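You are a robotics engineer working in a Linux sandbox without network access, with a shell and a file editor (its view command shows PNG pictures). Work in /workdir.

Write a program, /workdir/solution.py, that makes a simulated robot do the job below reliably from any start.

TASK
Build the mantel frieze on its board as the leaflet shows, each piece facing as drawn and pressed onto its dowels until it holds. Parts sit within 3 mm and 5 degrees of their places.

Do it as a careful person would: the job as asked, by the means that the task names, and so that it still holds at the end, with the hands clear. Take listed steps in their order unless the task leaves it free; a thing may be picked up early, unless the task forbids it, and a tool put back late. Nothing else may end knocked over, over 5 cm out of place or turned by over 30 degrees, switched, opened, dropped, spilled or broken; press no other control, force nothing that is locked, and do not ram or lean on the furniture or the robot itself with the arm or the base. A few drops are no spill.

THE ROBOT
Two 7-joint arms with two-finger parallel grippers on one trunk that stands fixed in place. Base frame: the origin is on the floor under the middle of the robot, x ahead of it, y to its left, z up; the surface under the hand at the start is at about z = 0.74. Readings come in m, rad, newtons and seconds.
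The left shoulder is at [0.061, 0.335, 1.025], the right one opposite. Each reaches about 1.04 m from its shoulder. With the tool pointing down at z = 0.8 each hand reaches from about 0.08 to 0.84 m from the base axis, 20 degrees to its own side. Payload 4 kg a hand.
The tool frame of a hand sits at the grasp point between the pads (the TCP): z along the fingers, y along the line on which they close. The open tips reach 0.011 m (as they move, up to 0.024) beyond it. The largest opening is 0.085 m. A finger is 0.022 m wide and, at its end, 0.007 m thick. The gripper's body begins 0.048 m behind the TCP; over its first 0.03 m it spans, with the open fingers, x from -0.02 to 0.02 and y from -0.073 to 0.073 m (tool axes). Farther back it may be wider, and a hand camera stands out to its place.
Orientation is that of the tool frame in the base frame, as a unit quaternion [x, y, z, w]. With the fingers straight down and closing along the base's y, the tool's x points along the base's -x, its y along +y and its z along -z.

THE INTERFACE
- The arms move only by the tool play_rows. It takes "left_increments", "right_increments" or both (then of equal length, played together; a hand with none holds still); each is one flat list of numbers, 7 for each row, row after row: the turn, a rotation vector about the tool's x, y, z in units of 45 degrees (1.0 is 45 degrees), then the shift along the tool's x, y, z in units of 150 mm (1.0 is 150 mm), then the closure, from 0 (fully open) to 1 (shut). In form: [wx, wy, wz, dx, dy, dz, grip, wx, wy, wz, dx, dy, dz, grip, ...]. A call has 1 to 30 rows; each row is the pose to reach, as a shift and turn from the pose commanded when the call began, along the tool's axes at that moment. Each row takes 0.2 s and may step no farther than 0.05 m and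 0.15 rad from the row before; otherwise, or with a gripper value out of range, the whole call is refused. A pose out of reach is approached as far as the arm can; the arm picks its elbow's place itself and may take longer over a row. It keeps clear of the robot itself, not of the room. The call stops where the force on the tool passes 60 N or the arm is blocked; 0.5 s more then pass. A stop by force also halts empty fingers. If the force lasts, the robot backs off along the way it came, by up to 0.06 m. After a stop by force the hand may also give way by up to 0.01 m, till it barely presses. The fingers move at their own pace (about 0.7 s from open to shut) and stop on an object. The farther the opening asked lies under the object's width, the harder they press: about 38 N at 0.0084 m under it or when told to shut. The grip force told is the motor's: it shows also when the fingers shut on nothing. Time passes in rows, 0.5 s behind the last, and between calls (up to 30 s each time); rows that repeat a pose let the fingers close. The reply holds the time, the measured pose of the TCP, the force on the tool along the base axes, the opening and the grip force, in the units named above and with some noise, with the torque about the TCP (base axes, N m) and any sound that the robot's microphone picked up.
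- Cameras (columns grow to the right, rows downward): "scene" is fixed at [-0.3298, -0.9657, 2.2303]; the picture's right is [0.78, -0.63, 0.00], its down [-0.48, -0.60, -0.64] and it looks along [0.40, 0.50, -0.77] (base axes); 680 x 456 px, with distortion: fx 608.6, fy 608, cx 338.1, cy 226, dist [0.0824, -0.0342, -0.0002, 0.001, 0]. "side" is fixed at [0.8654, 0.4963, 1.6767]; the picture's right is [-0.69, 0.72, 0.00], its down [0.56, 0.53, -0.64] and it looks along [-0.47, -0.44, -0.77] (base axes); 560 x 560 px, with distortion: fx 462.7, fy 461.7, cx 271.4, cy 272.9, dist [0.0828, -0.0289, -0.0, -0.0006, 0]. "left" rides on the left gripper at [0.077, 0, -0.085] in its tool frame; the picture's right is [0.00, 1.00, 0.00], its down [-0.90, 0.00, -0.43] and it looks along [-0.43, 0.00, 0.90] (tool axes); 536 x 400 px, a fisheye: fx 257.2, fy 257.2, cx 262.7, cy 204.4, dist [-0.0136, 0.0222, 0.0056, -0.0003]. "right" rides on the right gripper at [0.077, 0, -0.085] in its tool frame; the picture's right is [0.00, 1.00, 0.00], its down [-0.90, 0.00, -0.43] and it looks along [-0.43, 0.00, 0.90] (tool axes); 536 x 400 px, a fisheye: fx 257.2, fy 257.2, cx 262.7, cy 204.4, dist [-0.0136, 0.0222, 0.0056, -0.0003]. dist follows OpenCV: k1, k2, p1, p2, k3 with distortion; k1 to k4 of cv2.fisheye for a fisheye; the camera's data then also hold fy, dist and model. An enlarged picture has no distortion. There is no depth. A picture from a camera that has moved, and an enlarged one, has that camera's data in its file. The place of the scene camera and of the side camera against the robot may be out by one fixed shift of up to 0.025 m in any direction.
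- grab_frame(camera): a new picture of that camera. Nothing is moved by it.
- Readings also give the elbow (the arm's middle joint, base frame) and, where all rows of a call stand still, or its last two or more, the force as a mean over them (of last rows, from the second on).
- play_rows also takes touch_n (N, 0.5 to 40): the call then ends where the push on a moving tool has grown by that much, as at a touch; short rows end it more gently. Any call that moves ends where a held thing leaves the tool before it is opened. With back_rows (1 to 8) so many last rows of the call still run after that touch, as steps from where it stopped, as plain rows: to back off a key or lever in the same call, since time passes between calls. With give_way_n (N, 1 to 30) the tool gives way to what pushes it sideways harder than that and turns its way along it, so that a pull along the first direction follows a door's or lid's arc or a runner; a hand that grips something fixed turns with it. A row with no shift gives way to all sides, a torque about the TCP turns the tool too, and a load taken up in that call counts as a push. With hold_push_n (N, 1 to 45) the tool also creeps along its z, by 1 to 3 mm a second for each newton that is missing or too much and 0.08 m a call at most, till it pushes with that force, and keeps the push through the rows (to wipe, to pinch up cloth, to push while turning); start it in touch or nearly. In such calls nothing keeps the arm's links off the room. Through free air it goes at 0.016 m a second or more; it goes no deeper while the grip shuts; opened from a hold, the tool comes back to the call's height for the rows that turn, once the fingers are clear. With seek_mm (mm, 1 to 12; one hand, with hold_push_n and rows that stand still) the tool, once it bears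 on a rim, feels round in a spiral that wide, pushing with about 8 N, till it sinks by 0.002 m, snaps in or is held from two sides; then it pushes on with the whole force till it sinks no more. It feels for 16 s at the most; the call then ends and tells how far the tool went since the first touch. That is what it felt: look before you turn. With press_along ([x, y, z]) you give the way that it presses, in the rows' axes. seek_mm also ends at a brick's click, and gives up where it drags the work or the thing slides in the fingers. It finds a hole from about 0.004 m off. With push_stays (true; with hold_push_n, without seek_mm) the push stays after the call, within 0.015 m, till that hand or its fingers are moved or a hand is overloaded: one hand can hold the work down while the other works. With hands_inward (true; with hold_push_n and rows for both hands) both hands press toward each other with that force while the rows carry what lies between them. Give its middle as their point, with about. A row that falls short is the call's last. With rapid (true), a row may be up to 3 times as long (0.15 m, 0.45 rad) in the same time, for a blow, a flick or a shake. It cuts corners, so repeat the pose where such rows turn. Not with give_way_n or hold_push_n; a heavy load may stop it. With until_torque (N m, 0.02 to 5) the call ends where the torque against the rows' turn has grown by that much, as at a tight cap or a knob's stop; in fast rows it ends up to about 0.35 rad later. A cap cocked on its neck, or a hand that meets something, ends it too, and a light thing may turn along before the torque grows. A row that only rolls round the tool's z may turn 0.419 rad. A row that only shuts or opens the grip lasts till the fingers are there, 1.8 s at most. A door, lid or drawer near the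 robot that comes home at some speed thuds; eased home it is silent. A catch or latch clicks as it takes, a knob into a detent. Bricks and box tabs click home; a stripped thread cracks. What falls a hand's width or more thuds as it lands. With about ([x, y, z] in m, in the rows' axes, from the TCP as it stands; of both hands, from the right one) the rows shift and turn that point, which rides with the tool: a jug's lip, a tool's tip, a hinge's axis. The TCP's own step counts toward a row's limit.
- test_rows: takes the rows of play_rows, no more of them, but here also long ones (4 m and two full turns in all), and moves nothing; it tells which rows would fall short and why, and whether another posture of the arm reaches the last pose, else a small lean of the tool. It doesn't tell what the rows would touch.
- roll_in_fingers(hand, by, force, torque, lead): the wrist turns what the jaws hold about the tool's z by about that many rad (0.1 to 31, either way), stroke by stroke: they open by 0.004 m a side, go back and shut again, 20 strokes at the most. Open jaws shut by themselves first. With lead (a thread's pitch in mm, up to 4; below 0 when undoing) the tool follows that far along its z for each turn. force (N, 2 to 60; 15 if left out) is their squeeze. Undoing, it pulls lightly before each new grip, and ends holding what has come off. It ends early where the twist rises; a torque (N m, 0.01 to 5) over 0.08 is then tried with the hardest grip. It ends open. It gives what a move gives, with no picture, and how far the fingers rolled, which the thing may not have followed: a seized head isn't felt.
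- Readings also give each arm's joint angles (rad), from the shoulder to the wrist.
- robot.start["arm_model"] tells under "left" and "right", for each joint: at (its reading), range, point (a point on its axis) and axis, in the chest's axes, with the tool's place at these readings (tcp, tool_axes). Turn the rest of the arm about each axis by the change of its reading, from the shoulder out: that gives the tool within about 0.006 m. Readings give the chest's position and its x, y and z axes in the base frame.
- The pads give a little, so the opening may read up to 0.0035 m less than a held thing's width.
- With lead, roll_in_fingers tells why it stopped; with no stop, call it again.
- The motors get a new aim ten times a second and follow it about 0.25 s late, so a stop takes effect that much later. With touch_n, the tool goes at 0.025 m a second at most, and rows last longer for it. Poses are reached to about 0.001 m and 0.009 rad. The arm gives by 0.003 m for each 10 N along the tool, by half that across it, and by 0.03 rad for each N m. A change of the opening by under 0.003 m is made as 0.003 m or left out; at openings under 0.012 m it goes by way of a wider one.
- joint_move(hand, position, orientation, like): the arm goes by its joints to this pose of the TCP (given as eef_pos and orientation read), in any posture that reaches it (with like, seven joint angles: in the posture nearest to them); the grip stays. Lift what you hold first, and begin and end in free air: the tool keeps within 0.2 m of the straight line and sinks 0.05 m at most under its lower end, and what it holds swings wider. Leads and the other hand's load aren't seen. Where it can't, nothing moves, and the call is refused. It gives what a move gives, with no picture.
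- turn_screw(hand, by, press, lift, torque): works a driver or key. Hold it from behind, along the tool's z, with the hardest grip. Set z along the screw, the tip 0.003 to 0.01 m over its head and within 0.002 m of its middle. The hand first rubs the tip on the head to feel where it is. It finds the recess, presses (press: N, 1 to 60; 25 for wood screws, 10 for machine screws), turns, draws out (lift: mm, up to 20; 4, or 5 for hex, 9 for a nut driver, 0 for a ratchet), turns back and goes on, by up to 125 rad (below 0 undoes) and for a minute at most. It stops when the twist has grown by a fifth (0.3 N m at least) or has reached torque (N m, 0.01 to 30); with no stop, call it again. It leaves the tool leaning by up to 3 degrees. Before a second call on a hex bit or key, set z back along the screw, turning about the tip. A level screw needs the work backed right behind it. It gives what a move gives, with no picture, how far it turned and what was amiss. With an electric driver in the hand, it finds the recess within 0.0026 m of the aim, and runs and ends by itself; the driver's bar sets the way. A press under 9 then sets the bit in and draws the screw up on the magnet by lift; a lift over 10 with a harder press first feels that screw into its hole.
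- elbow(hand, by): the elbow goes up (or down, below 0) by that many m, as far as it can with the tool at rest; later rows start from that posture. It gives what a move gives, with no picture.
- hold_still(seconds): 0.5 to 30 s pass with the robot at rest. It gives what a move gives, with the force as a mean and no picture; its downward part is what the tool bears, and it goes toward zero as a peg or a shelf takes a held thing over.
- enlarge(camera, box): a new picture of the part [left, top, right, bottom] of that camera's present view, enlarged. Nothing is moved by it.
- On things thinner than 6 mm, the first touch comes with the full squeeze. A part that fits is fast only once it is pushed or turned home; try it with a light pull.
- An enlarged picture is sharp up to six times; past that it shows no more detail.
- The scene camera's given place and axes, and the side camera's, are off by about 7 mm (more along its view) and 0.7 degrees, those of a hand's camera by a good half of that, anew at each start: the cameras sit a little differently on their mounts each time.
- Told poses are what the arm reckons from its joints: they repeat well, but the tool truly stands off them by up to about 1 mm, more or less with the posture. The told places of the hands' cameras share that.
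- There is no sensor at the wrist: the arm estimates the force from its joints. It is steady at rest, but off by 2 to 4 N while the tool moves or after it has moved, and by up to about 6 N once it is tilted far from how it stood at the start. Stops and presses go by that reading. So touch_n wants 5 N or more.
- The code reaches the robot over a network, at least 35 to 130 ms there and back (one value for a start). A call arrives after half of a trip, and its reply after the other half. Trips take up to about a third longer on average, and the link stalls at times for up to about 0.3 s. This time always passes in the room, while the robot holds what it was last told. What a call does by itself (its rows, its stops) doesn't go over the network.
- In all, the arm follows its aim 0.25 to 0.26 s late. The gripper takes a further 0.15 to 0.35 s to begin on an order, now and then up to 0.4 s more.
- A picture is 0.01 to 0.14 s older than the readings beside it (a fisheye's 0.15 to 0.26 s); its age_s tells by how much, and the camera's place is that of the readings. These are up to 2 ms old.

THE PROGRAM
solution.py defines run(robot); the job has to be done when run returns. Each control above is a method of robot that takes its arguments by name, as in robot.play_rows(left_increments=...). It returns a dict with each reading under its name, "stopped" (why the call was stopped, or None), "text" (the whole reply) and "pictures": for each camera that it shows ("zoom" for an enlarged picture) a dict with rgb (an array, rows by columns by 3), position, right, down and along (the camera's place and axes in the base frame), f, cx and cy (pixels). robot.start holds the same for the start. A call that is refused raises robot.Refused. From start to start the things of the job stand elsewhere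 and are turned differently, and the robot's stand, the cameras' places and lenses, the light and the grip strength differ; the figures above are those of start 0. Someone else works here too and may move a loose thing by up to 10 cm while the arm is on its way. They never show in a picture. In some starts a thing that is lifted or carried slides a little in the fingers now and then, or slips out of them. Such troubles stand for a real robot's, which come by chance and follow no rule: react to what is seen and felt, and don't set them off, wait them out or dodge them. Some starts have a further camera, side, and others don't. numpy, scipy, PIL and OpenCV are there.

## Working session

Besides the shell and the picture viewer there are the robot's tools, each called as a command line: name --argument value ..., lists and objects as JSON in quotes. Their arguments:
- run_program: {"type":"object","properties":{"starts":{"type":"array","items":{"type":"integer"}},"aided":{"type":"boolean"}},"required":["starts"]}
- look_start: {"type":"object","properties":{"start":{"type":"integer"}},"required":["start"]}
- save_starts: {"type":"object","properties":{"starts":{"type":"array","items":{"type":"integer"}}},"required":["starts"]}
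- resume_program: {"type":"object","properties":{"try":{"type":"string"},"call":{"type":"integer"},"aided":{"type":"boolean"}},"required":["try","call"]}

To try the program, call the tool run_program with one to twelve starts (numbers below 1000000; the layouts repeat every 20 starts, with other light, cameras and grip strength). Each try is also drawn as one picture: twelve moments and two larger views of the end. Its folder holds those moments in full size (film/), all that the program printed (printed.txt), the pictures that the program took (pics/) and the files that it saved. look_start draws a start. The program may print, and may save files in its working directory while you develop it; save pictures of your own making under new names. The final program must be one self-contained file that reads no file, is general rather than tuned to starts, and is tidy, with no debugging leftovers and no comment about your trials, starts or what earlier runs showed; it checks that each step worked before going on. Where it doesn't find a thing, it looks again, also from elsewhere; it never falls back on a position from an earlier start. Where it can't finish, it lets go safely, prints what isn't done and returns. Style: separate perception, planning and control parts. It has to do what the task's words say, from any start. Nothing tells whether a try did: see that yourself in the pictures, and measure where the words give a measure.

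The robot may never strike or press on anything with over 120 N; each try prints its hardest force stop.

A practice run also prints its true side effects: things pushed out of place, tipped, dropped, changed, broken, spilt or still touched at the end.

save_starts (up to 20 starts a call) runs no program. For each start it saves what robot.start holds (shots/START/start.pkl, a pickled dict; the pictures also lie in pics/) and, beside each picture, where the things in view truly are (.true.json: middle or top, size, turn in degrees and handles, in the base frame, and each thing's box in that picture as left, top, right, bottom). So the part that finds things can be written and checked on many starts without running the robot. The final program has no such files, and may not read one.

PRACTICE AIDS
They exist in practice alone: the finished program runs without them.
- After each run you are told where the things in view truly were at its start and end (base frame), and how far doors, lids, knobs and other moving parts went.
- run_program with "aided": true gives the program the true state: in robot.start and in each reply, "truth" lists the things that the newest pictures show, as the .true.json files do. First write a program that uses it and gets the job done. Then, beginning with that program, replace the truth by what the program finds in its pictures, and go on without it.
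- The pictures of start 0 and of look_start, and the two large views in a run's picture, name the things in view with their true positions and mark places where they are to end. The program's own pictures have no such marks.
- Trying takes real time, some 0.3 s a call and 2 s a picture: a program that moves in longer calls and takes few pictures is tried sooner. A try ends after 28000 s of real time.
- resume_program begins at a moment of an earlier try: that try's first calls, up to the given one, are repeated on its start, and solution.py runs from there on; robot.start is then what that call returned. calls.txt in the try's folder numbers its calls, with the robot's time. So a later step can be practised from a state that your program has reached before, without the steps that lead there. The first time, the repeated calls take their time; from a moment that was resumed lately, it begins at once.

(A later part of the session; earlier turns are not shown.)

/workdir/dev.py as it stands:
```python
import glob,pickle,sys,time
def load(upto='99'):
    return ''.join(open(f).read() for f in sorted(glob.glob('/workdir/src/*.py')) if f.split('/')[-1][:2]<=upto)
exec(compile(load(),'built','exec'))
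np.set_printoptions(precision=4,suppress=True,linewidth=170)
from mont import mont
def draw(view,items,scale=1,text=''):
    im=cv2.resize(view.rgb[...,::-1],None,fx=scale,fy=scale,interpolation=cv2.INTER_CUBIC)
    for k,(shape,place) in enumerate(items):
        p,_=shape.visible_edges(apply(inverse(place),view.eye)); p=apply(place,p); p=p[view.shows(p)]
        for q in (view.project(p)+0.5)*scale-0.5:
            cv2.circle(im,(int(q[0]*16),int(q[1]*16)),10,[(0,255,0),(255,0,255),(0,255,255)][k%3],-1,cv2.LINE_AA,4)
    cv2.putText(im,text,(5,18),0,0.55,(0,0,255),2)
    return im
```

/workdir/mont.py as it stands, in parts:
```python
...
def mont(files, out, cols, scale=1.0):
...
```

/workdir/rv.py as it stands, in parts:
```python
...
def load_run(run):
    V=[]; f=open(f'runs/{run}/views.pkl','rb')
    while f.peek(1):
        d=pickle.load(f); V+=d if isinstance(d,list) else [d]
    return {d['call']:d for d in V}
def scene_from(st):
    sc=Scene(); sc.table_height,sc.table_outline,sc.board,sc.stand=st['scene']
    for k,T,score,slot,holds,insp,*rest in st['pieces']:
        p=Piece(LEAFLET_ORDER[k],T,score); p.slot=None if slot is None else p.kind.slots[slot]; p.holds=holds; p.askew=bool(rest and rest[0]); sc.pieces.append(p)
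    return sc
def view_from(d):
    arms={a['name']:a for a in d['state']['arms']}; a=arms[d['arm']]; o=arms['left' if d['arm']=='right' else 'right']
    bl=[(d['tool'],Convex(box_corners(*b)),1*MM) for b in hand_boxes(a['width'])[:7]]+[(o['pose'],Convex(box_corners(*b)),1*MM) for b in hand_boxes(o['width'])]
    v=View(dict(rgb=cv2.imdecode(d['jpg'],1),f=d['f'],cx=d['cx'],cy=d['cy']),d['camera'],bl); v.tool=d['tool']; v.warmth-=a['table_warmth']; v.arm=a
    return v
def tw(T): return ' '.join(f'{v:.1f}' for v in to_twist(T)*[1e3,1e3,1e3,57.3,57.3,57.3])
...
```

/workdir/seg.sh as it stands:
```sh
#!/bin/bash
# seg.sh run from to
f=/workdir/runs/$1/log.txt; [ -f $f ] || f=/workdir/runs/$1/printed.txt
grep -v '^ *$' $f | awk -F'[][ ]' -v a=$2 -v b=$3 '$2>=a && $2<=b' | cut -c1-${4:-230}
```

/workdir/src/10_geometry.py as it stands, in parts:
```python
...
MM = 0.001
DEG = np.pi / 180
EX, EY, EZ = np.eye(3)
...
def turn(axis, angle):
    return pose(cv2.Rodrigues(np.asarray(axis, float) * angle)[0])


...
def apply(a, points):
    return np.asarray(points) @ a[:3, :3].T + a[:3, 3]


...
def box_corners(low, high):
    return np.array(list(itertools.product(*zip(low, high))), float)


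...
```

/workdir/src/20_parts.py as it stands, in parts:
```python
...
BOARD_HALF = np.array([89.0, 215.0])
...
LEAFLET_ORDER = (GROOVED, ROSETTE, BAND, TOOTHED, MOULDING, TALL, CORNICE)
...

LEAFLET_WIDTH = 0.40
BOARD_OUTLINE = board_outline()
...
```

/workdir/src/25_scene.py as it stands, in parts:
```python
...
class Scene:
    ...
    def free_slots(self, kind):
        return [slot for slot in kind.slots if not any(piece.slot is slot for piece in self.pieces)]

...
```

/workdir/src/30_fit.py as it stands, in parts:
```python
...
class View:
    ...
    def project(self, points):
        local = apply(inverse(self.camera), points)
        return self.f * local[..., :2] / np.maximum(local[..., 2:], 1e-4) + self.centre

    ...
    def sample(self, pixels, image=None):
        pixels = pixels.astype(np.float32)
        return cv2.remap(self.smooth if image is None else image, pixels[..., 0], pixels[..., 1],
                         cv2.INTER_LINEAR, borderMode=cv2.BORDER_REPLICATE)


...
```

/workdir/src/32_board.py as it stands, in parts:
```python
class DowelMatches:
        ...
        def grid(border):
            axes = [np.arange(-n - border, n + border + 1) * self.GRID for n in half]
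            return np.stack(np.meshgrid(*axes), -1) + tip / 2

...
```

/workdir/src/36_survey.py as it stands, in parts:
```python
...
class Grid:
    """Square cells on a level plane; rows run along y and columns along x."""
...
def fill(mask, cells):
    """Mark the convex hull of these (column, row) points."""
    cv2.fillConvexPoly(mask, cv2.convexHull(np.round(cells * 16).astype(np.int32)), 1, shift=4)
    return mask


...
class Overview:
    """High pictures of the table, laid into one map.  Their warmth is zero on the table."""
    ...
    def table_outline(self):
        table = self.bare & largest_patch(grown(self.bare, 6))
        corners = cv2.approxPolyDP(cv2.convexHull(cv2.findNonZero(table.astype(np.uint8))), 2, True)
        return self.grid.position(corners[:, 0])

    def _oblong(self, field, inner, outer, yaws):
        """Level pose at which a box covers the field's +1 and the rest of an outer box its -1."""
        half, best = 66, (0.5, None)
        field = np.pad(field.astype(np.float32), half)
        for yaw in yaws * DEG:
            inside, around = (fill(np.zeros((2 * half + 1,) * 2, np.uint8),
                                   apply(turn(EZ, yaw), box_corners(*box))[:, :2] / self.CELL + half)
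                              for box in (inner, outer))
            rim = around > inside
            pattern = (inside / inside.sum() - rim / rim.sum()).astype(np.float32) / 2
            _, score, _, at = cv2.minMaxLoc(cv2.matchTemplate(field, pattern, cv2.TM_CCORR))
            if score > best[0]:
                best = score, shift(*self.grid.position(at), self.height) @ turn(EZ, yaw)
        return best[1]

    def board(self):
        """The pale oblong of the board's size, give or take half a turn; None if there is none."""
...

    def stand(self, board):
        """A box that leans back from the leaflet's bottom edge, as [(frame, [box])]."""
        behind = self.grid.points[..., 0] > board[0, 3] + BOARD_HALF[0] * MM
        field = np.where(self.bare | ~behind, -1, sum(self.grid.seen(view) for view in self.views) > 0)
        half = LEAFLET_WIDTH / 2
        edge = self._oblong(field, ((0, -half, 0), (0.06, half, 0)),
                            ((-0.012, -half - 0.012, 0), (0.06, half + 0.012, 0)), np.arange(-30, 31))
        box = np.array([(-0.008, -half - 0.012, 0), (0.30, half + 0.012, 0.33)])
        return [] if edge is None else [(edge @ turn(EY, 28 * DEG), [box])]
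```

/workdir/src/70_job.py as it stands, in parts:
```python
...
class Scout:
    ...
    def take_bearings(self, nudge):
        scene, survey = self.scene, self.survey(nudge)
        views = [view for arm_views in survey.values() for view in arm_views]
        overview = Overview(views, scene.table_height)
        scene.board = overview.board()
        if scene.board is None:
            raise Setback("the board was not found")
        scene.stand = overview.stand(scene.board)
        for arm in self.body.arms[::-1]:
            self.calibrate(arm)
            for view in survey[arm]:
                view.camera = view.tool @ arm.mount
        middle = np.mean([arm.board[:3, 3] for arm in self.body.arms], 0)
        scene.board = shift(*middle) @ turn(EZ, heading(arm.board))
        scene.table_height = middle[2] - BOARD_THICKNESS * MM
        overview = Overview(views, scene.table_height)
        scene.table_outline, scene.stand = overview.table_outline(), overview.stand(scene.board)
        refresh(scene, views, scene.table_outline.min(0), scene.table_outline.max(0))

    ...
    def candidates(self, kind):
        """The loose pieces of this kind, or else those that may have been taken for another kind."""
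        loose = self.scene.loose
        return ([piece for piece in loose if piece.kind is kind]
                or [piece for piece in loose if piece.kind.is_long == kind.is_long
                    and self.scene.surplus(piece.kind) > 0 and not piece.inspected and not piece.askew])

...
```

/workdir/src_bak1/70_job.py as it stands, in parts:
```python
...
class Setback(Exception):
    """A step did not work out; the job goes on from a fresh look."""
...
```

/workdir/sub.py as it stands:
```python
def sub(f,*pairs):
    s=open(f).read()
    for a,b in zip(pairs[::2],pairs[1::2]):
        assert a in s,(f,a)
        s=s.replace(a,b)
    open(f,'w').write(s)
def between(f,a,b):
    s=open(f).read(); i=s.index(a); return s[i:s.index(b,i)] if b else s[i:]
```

```bash
cd /workdir && ./seg.sh 030_start39 0 130 420 | head -40; python3 rv.py 030_start39 "[c for c in sorted(R)[:8]]"
```

```text
[40 117s 47] mount -0.8 2.2 1.6 -0.3 -0.4 0.4 board 559.0 100.5 757.6 0.1 -0.0 -0.0 rms 0.39 [17, 16, 16, 24, 21]
[53 149s 60] mount -1.5 -1.7 -1.5 -0.1 0.3 0.2 board 558.9 99.6 757.3 -0.1 -0.1 -0.1 rms 0.54 [17, 17, 16, 18, 21]
[53 149s 125] refresh [8, 5, 1, 8, 1, 4, 1] corn0(0.411,0.096,-2) 0.99, roun0(0.366,0.096,0) 0.46, groo0(0.779,-0.069,-71) 0.08, dark0(0.304,0.103,180) 0.48, groo0(0.624,0.590,102) 0.57, groo0(0.331,0.515,52) 0.52, groo0(0.417,0.393,-99) 0.49, groo0(0.584,0.422,-180) 0.49, groo3(0.758,0.092,-84) 0.11, groo0(0.789,-0.141,-82) 0.13, tall1(0.311,-0.179,169) 0.16, tall1(0.392,-0.441,50) 0.18, tall1(0.693,-0.408,-2) 0.17,
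[53 149s 125] == checkpoint grooved block
[58 194s 136] refresh [7, 4, 1, 7, 1, 4, 1] 
[67 213s 146] refresh [7, 3, 1, 6, 1, 4, 1] groo3(0.752,0.120,97) 0.10, groo3(0.746,0.084,-83) 0.09
[67 213s 183]   window [0.7491 0.101  0.7645] 0.53 0.209 756.9 122.7 762.6 69.6 -67.7 -68.4
[67 213s 214]   window [0.7476 0.1415 0.7645] None
[67 213s 248]   window [0.7506 0.0605 0.7645] 0.56 0.244 756.0 96.6 763.8 -68.9 -69.7 69.7
[67 213s 250] refresh [7, 3, 1, 6, 1, 4, 1] groo3(0.752,0.124,97) 0.15
[67 213s 250] SEARCH [60, 65, 67] 0 (0.758, 0.092, 0.739) (0.0, 1.0, 0.0) -> groo2(0.747,0.096,91) 0.24
[69 246s 259] refresh [6, 3, 1, 6, 1, 4, 1] 
[81 277s 271] refresh [6, 3, 1, 7, 1, 4, 1] toot1(0.752,0.072,-180) 0.13
[81 277s 312]   window [0.7505 0.065  0.7645] 0.52 0.271 754.5 80.1 774.2 69.8 -56.5 -76.0
[81 277s 346]   window [0.7475 0.1055 0.7645] 0.52 0.271 754.5 80.1 774.2 69.8 -56.5 -76.0
[81 277s 380]   window [0.7475 0.146  0.7645] None
[81 277s 382] refresh [6, 3, 1, 7, 1, 4, 1] toot1(0.752,0.072,-180) 0.13
[81 277s 382] SEARCH [74, 79, 81] 0 (0.747, 0.096, 0.739) (0.0, 1.0, 0.0) -> None
[83 310s 392] refresh [6, 4, 1, 7, 1, 5, 1] tall1(0.746,0.157,-179) 0.04, groo3(0.798,0.153,-84) 0.06, rose0(0.746,0.115,150) 0.05
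[88 327s 400] refresh [7, 5, 1, 5, 1, 5, 1] groo2(0.781,-0.149,96) 0.05, groo3(0.766,-0.102,96) 0.05, rose0(0.771,-0.160,87) 0.04
[88 327s 404] MOVE grooved block right w70 tilt 10/10 to [ 0.602 -0.202  0.763] stage q [ 0.257  1.005 -0.094]
[90 337s 407] track False 0.27 -0.9 -0.3 -1.5 0.0 -3.5 0.0
[90 337s 407] SETBACK the grooved block is not where it was
[96 346s 414] refresh [7, 4, 1, 5, 1, 5, 1] groo0(0.791,-0.040,108) 0.10, groo0(0.805,-0.115,108) 0.08
[96 346s 456]   window [ 0.7958 -0.0682  0.7645] None
[96 346s 487]   window [ 0.8033 -0.1162  0.7645] None
[96 346s 521]   window [ 0.7868 -0.0292  0.7645] None
[96 346s 524] refresh [7, 4, 1, 5, 1, 5, 1] groo0(0.791,-0.040,108) 0.10, groo0(0.805,-0.115,108) 0.08
[96 346s 524] SEARCH [92, 94, 96] 0 (0.781, -0.149, 0.739) (0.0, 1.0, 0.0) -> None
[96 346s 524] == checkpoint grooved block
[98 378s 533] refresh [6, 7, 1, 5, 1, 5, 1] rose0(0.806,-0.166,-3) 0.02, rose0(0.798,-0.121,-30) 0.02, rose0(0.792,-0.090,151) 0.05
[100 384s 537] refresh [6, 7, 1, 5, 1, 5, 1] groo0(0.784,-0.041,108) 0.05
[100 384s 537] MOVE grooved block left w48 tilt 30/30 to [0.551 0.16  0.758] slot q [-1.443  0.442 -0.953]
[105 401s 542] track False 0.09 -1.1 -0.2 -0.1 0.0 0.0 1.9
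[105 401s 542] SETBACK the grooved block is not where it was
[117 434s 556] refresh [8, 3, 1, 4, 1, 5, 1] groo0(0.839,-0.095,-71) 0.05, groo0(0.854,-0.168,109) 0.09, groo3(0.801,0.076,-85) 0.09
[117 434s 594]   window [0.8048 0.0682 0.7645] 0.64 0.294 791.0 77.6 769.1 -55.1 63.6 -57.6
[117 434s 596] refresh [8, 3, 1, 4, 1, 5, 1] groo0(0.839,-0.095,-71) 0.05, groo0(0.854,-0.168,109) 0.09
[117 434s 596] SEARCH [110, 112, 117] 0 (0.784, -0.041, 0.739) (0.0, 1.0, 0.0) -> groo2(0.799,0.079,-81) 0.29 ASKEW z0.771 up[-0.24 -0.95  0.18]
[117 434s 596] == checkpoint grooved block
```

View /workdir/v/a.png

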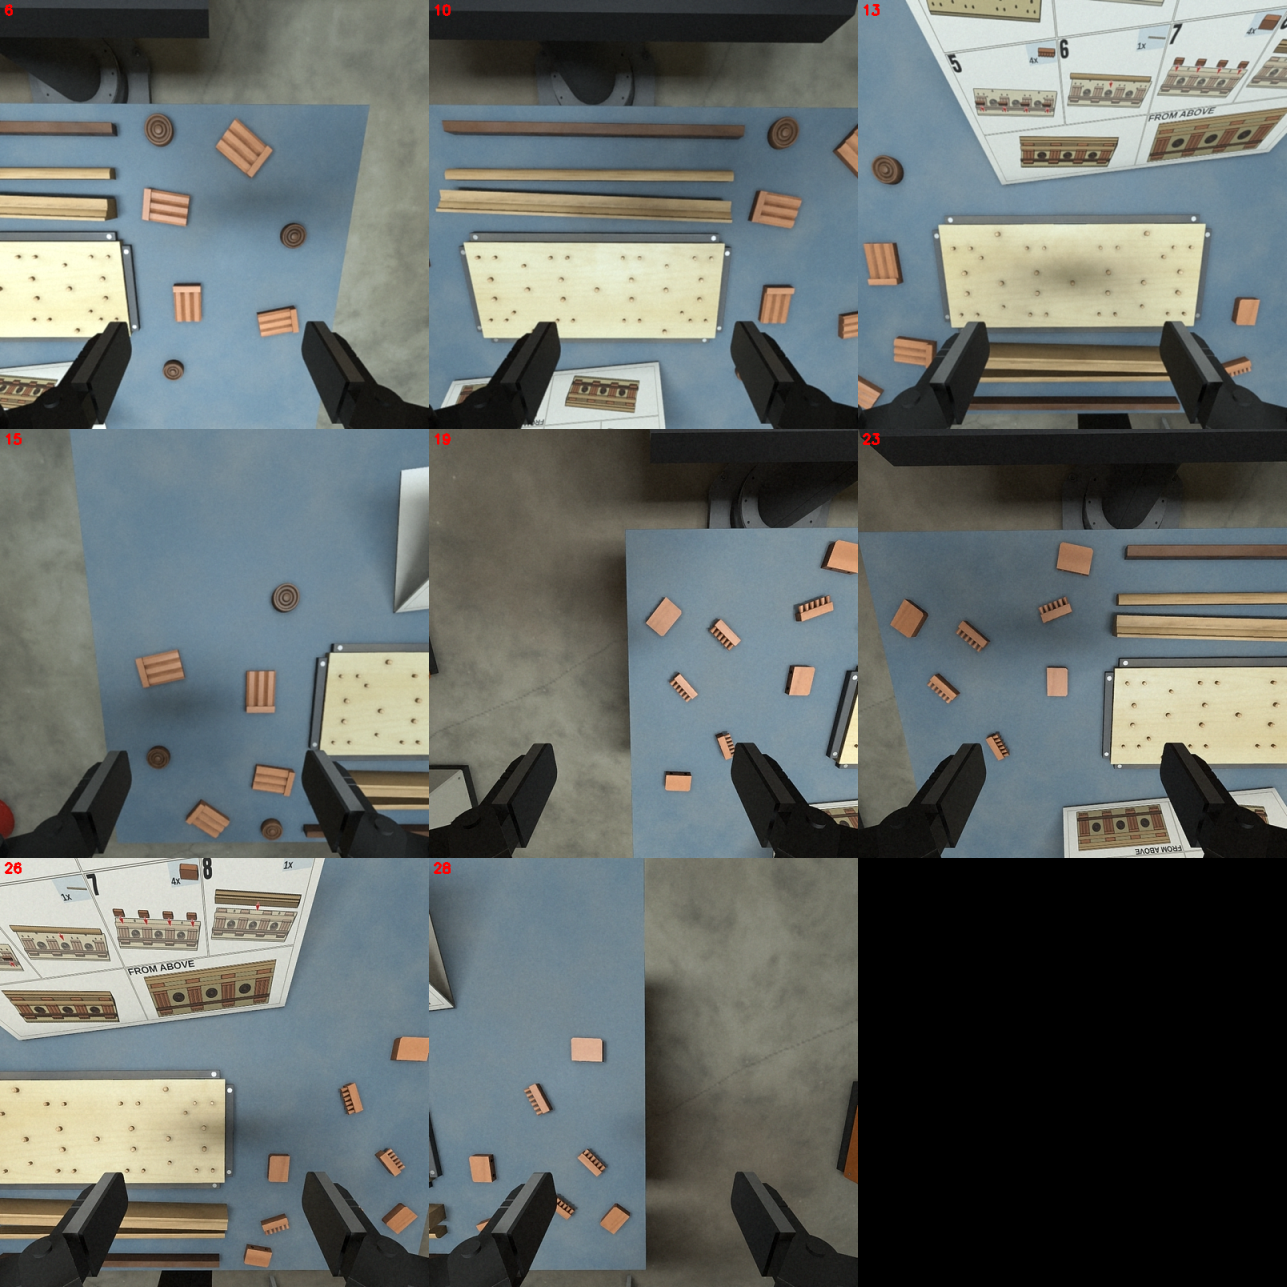

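```bash
cd /workdir && cat > t35.py <<'E'
from rv import *
import os
ims=[]
for run in sys.argv[1:]:
    f=open(f'runs/{run}/views.pkl','rb'); V=[]
    while f.peek(1) and len(V)<22:
        d=pickle.load(f); V+=d if isinstance(d,list) else [d]
    st=[d['state'] for d in V if d['state']['scene'][1] is not None][0]; arms={a['name']:a for a in st['arms']}
    views=[]
    for d in V[:8]:
        v=view_from(d); a=arms[d['arm']]; v.warmth+=v.arm['table_warmth']-a['table_warmth']; v.camera=v.tool@a['mount']; views.append(v)
    sc=scene_from(st); ov=Overview(views,sc.table_height); stand=ov.stand(sc.board)
    print(run,'then',sc.stand and tw(sc.stand[0][0]@turn(EY,-28*DEG)),'now',stand and tw(stand[0][0]@turn(EY,-28*DEG)),'board',tw(sc.board),''.join(str(sum(p.kind is k for p in sc.loose)) for k in LEAFLET_ORDER))
    seen=sum(ov.grid.seen(v) for v in views)
    im=np.zeros((*ov.bare.shape,3),np.uint8); im[seen>0]=(60,60,160); im[ov.bare]=(200,160,100)
    for fr,(b,) in stand:
        p=(apply(fr,box_corners(*b))[:,:2]-ov.grid.low)/ov.CELL; cv2.polylines(im,[cv2.convexHull(p.astype(np.int32))],True,(0,255,0))
    im=np.ascontiguousarray(im.transpose(1,0,2)[::-1,::-1]); cv2.putText(im,run,(5,15),0,0.5,(255,255,255)); ims.append(im)
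mont(ims,'v/a.png',3,1)
E
python3 t35.py 030_start3{9,7,8,2} 028_start3{0,1,4,6} 027_start{41,24,25,28}
```

```text
030_start39 then 648.0 -700.0 739.5 0.0 0.0 0.0 now 648.0 -700.0 739.5 0.0 0.0 0.0 board 558.9 100.0 757.5 0.0 0.0 -0.1 8518141
030_start37 then 816.0 -56.0 740.0 0.0 -0.0 10.0 now 816.0 -56.0 740.0 0.0 -0.0 10.0 board 658.8 -50.0 758.0 0.0 0.0 0.0 4315131
030_start38 then 796.0 -40.0 739.7 -0.0 -0.0 -1.0 now 796.0 -40.0 739.7 -0.0 -0.0 -1.0 board 610.0 -50.1 757.7 0.0 0.0 0.0 4324041
030_start32 then 744.0 40.0 739.9 0.0 -0.0 3.0 now 744.0 40.0 739.9 0.0 -0.0 3.0 board 558.9 0.2 757.9 0.0 0.0 0.0 4314141
028_start30 then 808.0 -44.0 740.1 0.0 0.0 7.0 now 808.0 -44.0 740.1 0.0 0.0 7.0 board 659.5 -50.8 758.1 0.0 0.0 -0.0 4324041
028_start31 then 792.0 -44.0 739.8 0.0 0.0 0.0 now 792.0 -44.0 739.8 0.0 0.0 0.0 board 609.3 -0.1 757.8 0.0 0.0 -0.1 4324041
028_start34 then 772.0 -32.0 739.4 -0.0 -0.0 -1.0 now 772.0 -32.0 739.4 -0.0 -0.0 -1.0 board 609.8 0.3 757.4 0.0 0.0 0.1 4324041
028_start36 then 764.0 100.0 739.6 0.0 -0.0 6.0 now 700.0 -700.0 739.6 0.0 0.0 0.0 board 609.0 100.4 757.6 0.0 0.0 -0.1 4314141
027_start41 then 768.0 48.0 739.6 -0.0 -0.0 -6.0 now 768.0 48.0 739.6 -0.0 -0.0 -6.0 board 609.7 100.0 757.6 0.0 0.0 -0.0 4314141
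027_start24 then 724.0 -4.0 739.5 -0.0 -0.0 -2.0 now 724.0 -4.0 739.5 -0.0 -0.0 -2.0 board 559.5 -0.0 757.5 0.0 0.0 -0.0 4314141
027_start25 then 704.0 32.0 739.5 -0.0 -0.0 -6.0 now 704.0 32.0 739.5 -0.0 -0.0 -6.0 board 559.0 -0.4 757.5 0.0 0.0 -0.0 4314141
027_start28 then 796.0 240.0 739.4 0.0 -0.0 1.0 now 800.0 220.0 739.4 0.0 -0.0 2.0 board 659.1 100.3 757.4 0.0 0.0 -0.0 4324041
```

View /workdir/v/a.png

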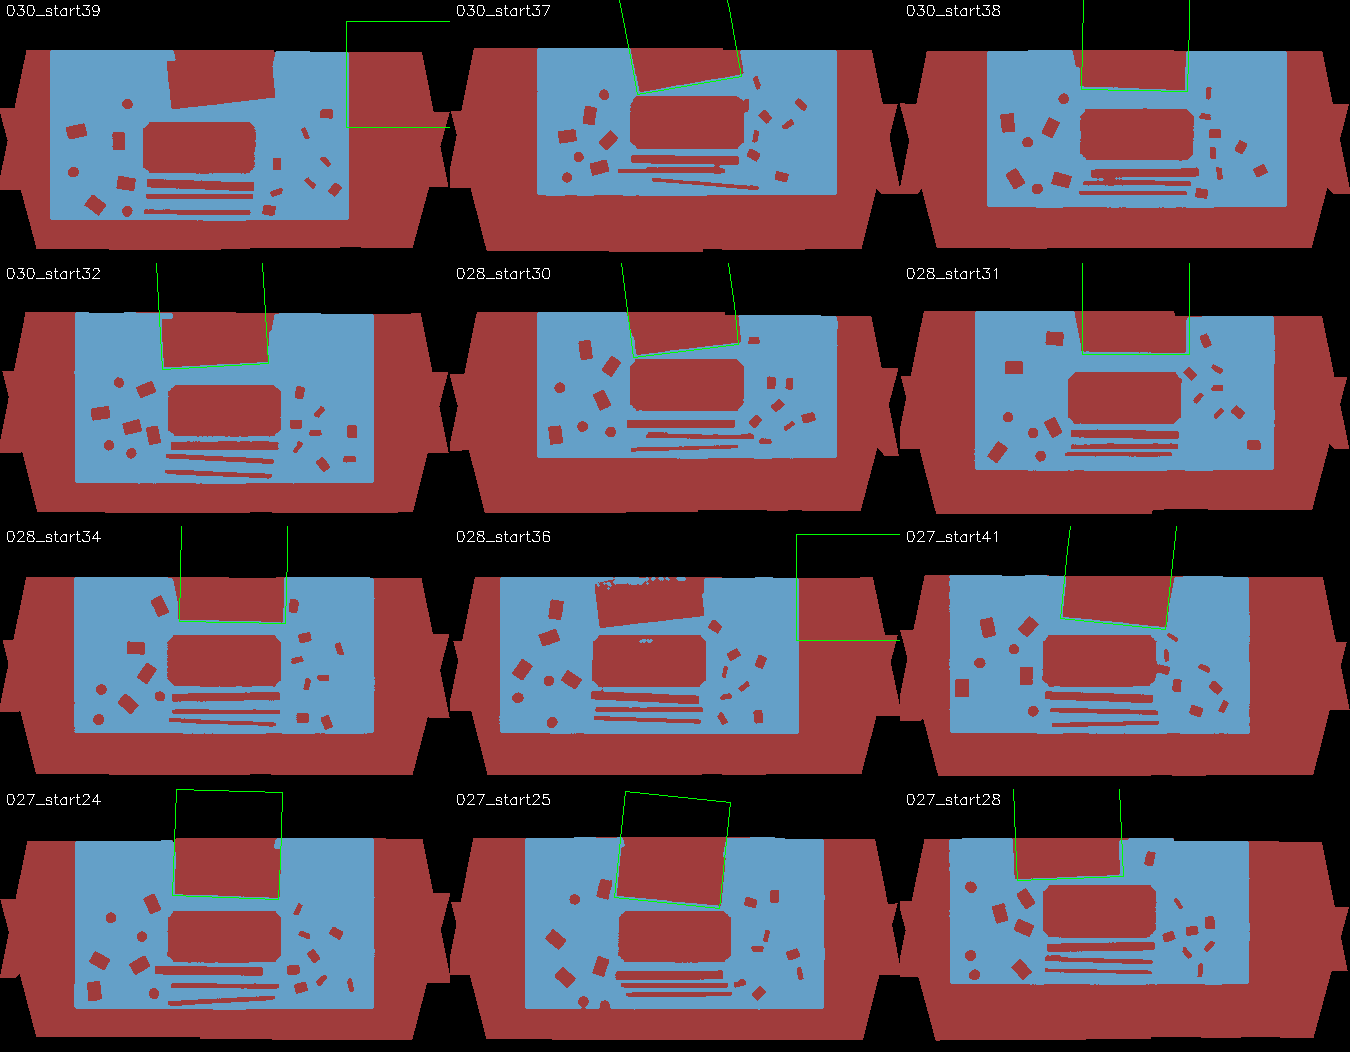

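```bash
cd /workdir && cat > ed1.py <<'E'
from sub import *
f='src/36_survey.py'
sub(f,between(f,'    def stand(self, board):',None),'''    def stand(self, board):
        """A box that leans back from the leaflet's bottom edge, as [(frame, [box])]; [] if there is none."""
        table = fill(np.zeros(self.grid.shape, np.uint8), (self.table_outline() - self.grid.low) / self.CELL)
        behind = self.grid.points[..., 0] > board[0, 3] + BOARD_HALF[0] * MM
        half, rim = LEAFLET_WIDTH / 2, 0.012
        edge = self._oblong(np.where(self.bare | ~behind, -1, 1) * table, ((0, -half, 0), (0.06, half, 0)),
                            ((-rim, -half - rim, 0), (0.06, half + rim, 0)), np.arange(-30, 31))
        box = np.array([(-0.008, -half - rim, 0), (0.30, half + rim, 0.33)])
        return [] if edge is None else [(edge @ turn(EY, 28 * DEG), [box])]


''')
f='src/70_job.py'
sub(f,'''        scene.stand = overview.stand(scene.board)
        for arm in self.body.arms[::-1]:''','''        scene.stand = overview.stand(scene.board)
        if not scene.stand:
            raise Setback("the leaflet's stand was not found")
        for arm in self.body.arms[::-1]:''',
'''        scene.table_outline, scene.stand = overview.table_outline(), overview.stand(scene.board)
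''','''        scene.table_outline, scene.stand = overview.table_outline(), overview.stand(scene.board) or scene.stand
''',
'''        """The loose pieces of this kind, or else those that may have been taken for another kind."""
        loose = self.scene.loose
        return ([piece for piece in loose if piece.kind is kind]
''','''        """The likeliest loose pieces of this kind, or else those that may have been taken for another kind."""
        loose = sorted(self.scene.loose, key=lambda piece: -piece.score)
        return ([piece for piece in loose if piece.kind is kind][:len(self.scene.free_slots(kind))]
''')
E
python3 ed1.py; sed -i 's/^    def _oblong/    def _oblong/' src/36_survey.py; python3 t35.py 030_start3{9,7,8,2} 028_start3{0,1,4,6} 027_start{41,24,25,28} | cut -c1-130; ./seg.sh 030_start32 205 235 200; ./seg.sh 030_start32 360 385 200;  ./seg.sh 030_start32 570 600 200
```

```text
030_start39 then 648.0 -700.0 739.5 0.0 0.0 0.0 now 736.0 12.0 739.5 0.0 -0.0 6.0 board 558.9 100.0 757.5 0.0 0.0 -0.1 8518141
030_start37 then 816.0 -56.0 740.0 0.0 -0.0 10.0 now 816.0 -56.0 740.0 0.0 -0.0 10.0 board 658.8 -50.0 758.0 0.0 0.0 0.0 4315131
030_start38 then 796.0 -40.0 739.7 -0.0 -0.0 -1.0 now 796.0 -40.0 739.7 -0.0 -0.0 -1.0 board 610.0 -50.1 757.7 0.0 0.0 0.0 4324041
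030_start32 then 744.0 40.0 739.9 0.0 -0.0 3.0 now 744.0 40.0 739.9 0.0 -0.0 3.0 board 558.9 0.2 757.9 0.0 0.0 0.0 4314141
028_start30 then 808.0 -44.0 740.1 0.0 0.0 7.0 now 808.0 -44.0 740.1 0.0 0.0 7.0 board 659.5 -50.8 758.1 0.0 0.0 -0.0 4324041
028_start31 then 792.0 -44.0 739.8 0.0 0.0 0.0 now 792.0 -44.0 739.8 0.0 0.0 0.0 board 609.3 -0.1 757.8 0.0 0.0 -0.1 4324041
028_start34 then 772.0 -32.0 739.4 -0.0 -0.0 -1.0 now 772.0 -32.0 739.4 -0.0 -0.0 -1.0 board 609.8 0.3 757.4 0.0 0.0 0.1 4324041
028_start36 then 764.0 100.0 739.6 0.0 -0.0 6.0 now 768.0 80.0 739.6 0.0 0.0 7.0 board 609.0 100.4 757.6 0.0 0.0 -0.1 4314141
027_start41 then 768.0 48.0 739.6 -0.0 -0.0 -6.0 now 768.0 48.0 739.6 -0.0 -0.0 -6.0 board 609.7 100.0 757.6 0.0 0.0 -0.0 4314141
027_start24 then 724.0 -4.0 739.5 -0.0 -0.0 -2.0 now 724.0 -4.0 739.5 -0.0 -0.0 -2.0 board 559.5 -0.0 757.5 0.0 0.0 -0.0 4314141
027_start25 then 704.0 32.0 739.5 -0.0 -0.0 -6.0 now 704.0 32.0 739.5 -0.0 -0.0 -6.0 board 559.0 -0.4 757.5 0.0 0.0 -0.0 4314141
027_start28 then 796.0 240.0 739.4 0.0 -0.0 1.0 now 800.0 220.0 739.4 0.0 -0.0 2.0 board 659.1 100.3 757.4 0.0 0.0 -0.0 4324041
[206 426s 238] refresh [0, 2, 1, 4, 1, 4, 1] rose0(0.421,0.461,-153) 0.40
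[206 426s 238] MOVE rosette left w42 tilt 0/0 to [ 0.552 -0.     0.758] slot q [0.195 0.517 0.422]
[208 430s 240] track True 0.85 0.2 -0.3 0.6 -0.1 0.0 -0.8
[212 437s 243]   picked w40.9 [-0.5  0.9 -1.6]
[214 441s 247]   held 0.61 slide 0.5 0.1 -6.1 -0.0 0.7 -0.0 | at 0.6 0.7 35.7 0.6 -0.3 -0.1 |  B 0.9 -0.3 0.1 0.0 0.0 0.1
[217 445s 250]   held 0.58 slide 0.2 -0.0 -0.4 0.2 0.5 -0.1 | at -1.0 0.8 10.2 0.0 0.1 -0.0 |  B 1.1 -0.5 0.1 0.1 0.0 0.1
[217 445s 250] SETBACK the rosette has slid too far in the fingers
[220 452s 254]    ! stopped in row 9 (left hand): touch None
[220 452s 254]   release 
[228 464s 261] refresh [0, 2, 1, 4, 1, 4, 1] rose0(0.557,0.349,-60) 0.37
[228 464s 261] SEARCH [224, 226, 228] 1 (0.557, 0.349, 0.74) (0.0, 1.0, 0.0) -> None
[228 464s 261] == checkpoint rosette
[230 468s 263] refresh [0, 2, 1, 4, 1, 4, 1] rose0(0.557,0.349,-117) 0.42
[230 468s 263] MOVE rosette left w42 tilt 0/0 to [ 0.552 -0.     0.758] slot q [0.367 0.67  0.33 ]
[232 471s 265] track True 0.80 0.1 -0.6 0.7 -0.0 -0.0 0.2
[362 683s 375]    ! None snap
[363 684s 376]   push True right tilt 0 z0 799.0  799.3:-2,0,4 799.1:-3,-2,11 799.0:-4,-4,18 798.0:-5,-6,24
[363 684s 376] == checkpoint toothed strip
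[366 690s 379] refresh [0, 0, 0, 3, 1, 4, 1] toot0(0.473,-0.364,-180) 0.12
[366 690s 379] MOVE toothed strip right w48 tilt 0/0 to [0.495 0.059 0.758] slot q [-0.654  0.934 -1.021]
[369 699s 383] track False 0.10 -0.5 1.1 -0.0 -0.0 0.0 -1.6
[369 699s 383] SETBACK the toothed strip is not where it was
[376 711s 391] refresh [0, 0, 0, 3, 1, 4, 1] toot0(0.429,-0.301,-175) 0.23
[376 711s 392] SEARCH [371, 374, 376] 3 (0.473, -0.364, 0.74) (0.0, 1.0, 0.0) -> None
[376 711s 392] == checkpoint toothed strip
[378 717s 394] refresh [0, 0, 0, 3, 1, 4, 1] toot0(0.429,-0.301,-175) 0.13
[378 717s 394] MOVE toothed strip right w48 tilt 0/0 to [0.495 0.059 0.758] slot q [-0.761  0.567 -0.785]
[380 722s 397] track True 0.83 -0.2 0.0 0.5 0.0 -0.1 -0.1
[384 729s 399]   picked w48.0 [-0.8  2.4 -1.2]
[570 1093s 593]   picked w48.0 [-1.5  3.8 -2.3]
[572 1098s 596]   held 0.94 slide -0.2 -0.1 0.6 -0.1 -0.1 0.1 | at 3.3 -0.1 46.8 -0.0 -0.2 0.0 |  B 0.4 -0.9 0.1 -0.0 0.0 -0.0
[575 1102s 599]   held 0.90 slide 0.3 -0.0 -0.1 0.1 0.8 0.1 | at 1.8 -0.3 10.8 -0.2 0.4 -0.1 |  B 0.4 -0.8 0.3 0.1 0.1 -0.0
[577 1105s 600]    ! stopped in row 4 (right hand): touch None
[580 1110s 604]   slide STUCK  792.2:-4,1,12 792.1:-2,3,11 792.0:-4,3,12
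[581 1110s 605]   held 0.85 slide -0.1 0.1 -0.0 0.1 0.2 -0.1 | at -0.1 0.4 6.5 -0.1 0.1 0.0 |  B 0.5 -0.8 -0.1 0.1 0.1 -0.0
[583 1111s 607]   held 0.88 slide 0.0 -0.0 -0.0 0.1 0.0 0.0 | at 0.3 -0.1 10.0 -0.2 0.1 0.0 |  B 0.6 -0.8 -0.0 0.0 0.1 -0.0
[583 1111s 607]   board rise -0.5
[586 1115s 609]   slide   786.7:-1,1,3
[587 1115s 610]   held 0.77 slide -0.2 0.0 -0.1 -0.1 -0.5 -0.0 | at 0.1 -0.1 1.1 -0.0 -0.3 0.0 |  B 0.4 -0.8 0.0 0.0 0.1 -0.0
[587 1115s 610]   release 
[596 1128s 615]    ! None snap
[597 1129s 616]   push True right tilt 0 z0 816.4  817.4:-3,1,6 817.2:-4,0,15 816.1:-4,1,20
[597 1129s 616] == checkpoint tall block
```

```bash
cd /workdir && ls shots/0 shots/0/pics 2>/dev/null; grep -il leaflet shots/*/pics/*.json start0/pics/*.json | head -3; cat > t36.py <<'E'
from rv import *
ims=[]
for run in sys.argv[1:]:
    f=open(f'runs/{run}/views.pkl','rb'); V=[]
    while f.peek(1) and len(V)<22:
        d=pickle.load(f); V+=d if isinstance(d,list) else [d]
    st=[d['state'] for d in V if d['state']['scene'][1] is not None][0]; arms={a['name']:a for a in st['arms']}
    views=[]
    for d in V[:8]:
        v=view_from(d); a=arms[d['arm']]; v.warmth+=v.arm['table_warmth']-a['table_warmth']; v.camera=v.tool@a['mount']; views.append(v)
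    sc=scene_from(st); ov=Overview(views,sc.table_height); (fr,(b,)),=ov.stand(sc.board)
    edge=fr@turn(EY,-28*DEG)
    g=Grid((-0.04,-0.28),(0.10,0.28),0.5*MM,0); P=apply(edge,g.points)
    for i in (2,6):
        v=views[i]; im=np.ascontiguousarray(v.sample(v.project(P),v.rgb).transpose(1,0,2)[::-1,::-1,::-1])
        for y in (-0.212,0.212): cv2.line(im,(int((0.28-y)/0.0005),0),(int((0.28-y)/0.0005),216),(0,255,0))
        cv2.line(im,(0,216),(1120,216),(0,255,0)); ims.append(im[60:260])
mont(ims,'v/a.png',2,0.75)
E
python3 t36.py 030_start3{9,7,8} 028_start3{4,6} 027_start{24,28}
```

```text
shots/0:
pics
start.pkl

shots/0/pics:
000_left.json
000_left.png
000_left.true.json
000_right.json
000_right.png
000_right.true.json
000_scene.json
000_scene.png
000_scene.true.json
000_side.json
000_side.png
000_side.true.json
```

View /workdir/v/a.png

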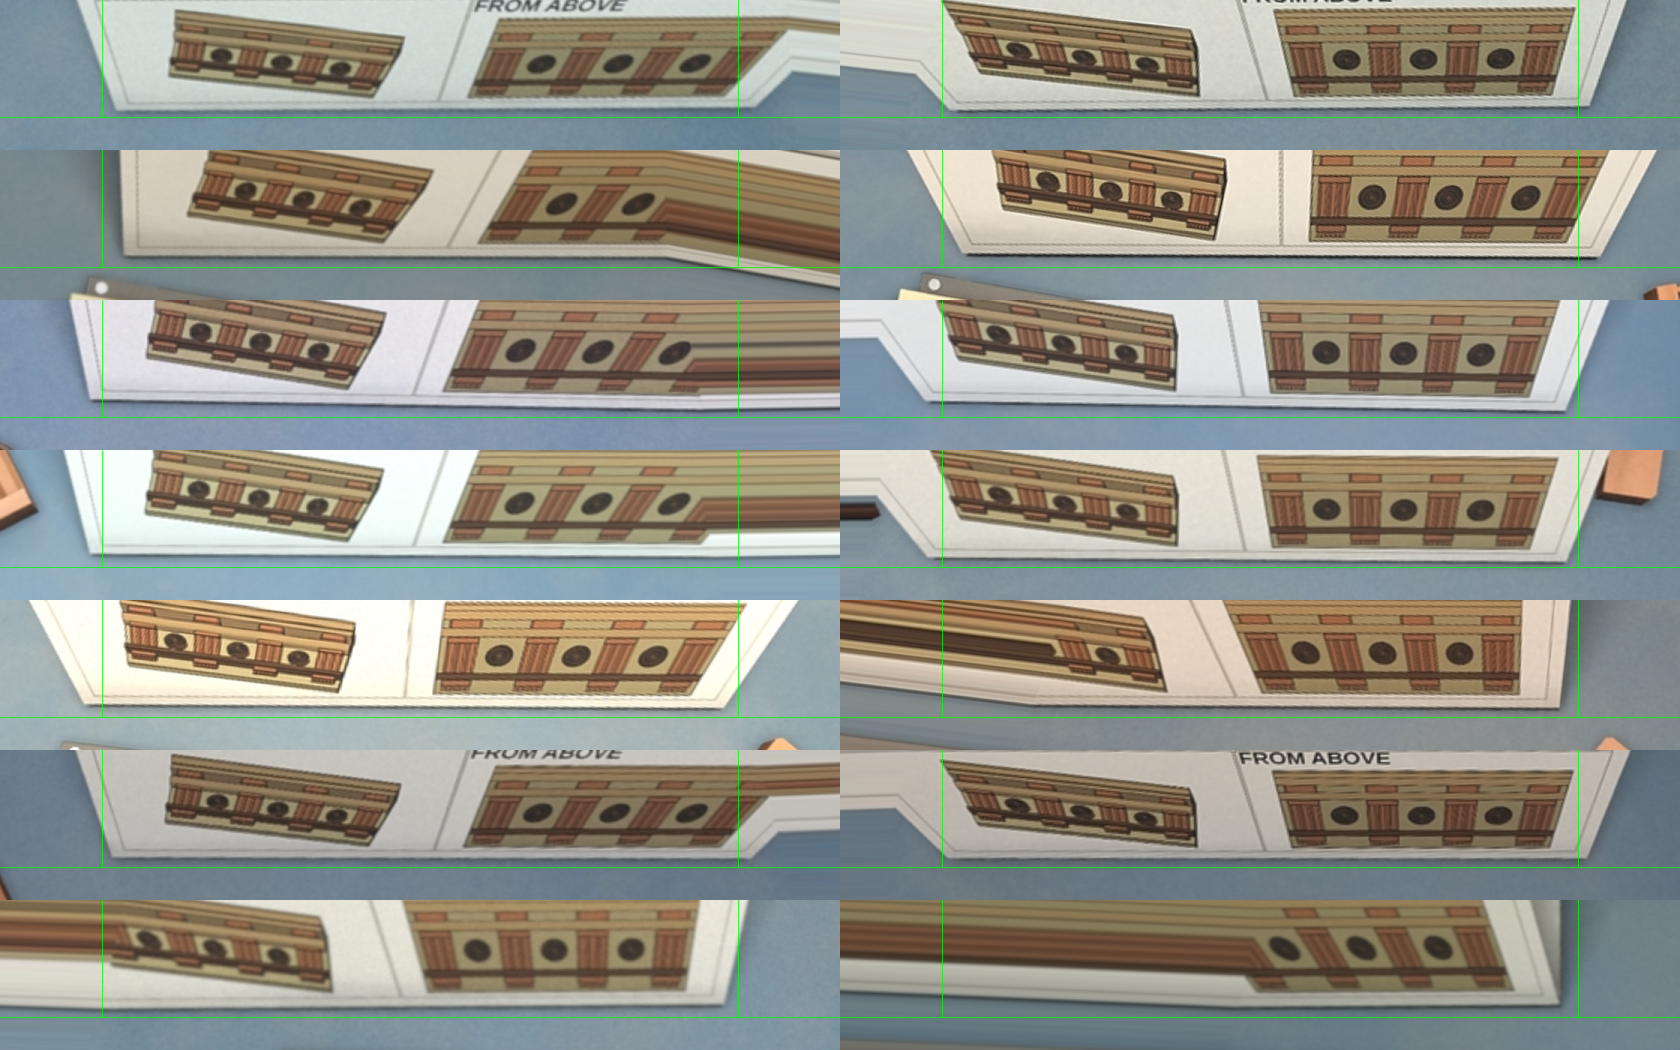

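```bash
cd /workdir && cat > ed1.py <<'E'
from sub import *
sub('src/20_parts.py','LEAFLET_WIDTH = 0.40','LEAFLET_WIDTH = 0.425')
sub('src/36_survey.py','box = np.array([(-0.008, -half - rim, 0), (0.30, half + rim, 0.33)])','box = np.array([(-0.008, -half - 0.005, 0), (0.30, half + 0.005, 0.33)])')
E
python3 ed1.py; sed -i 's/(-0.212,0.212)/(-0.2175,0.2175)/' t36.py; python3 t36.py 030_start3{9,7,8} 028_start3{4,6} 027_start{24,28}
```

```text
(no output)
```

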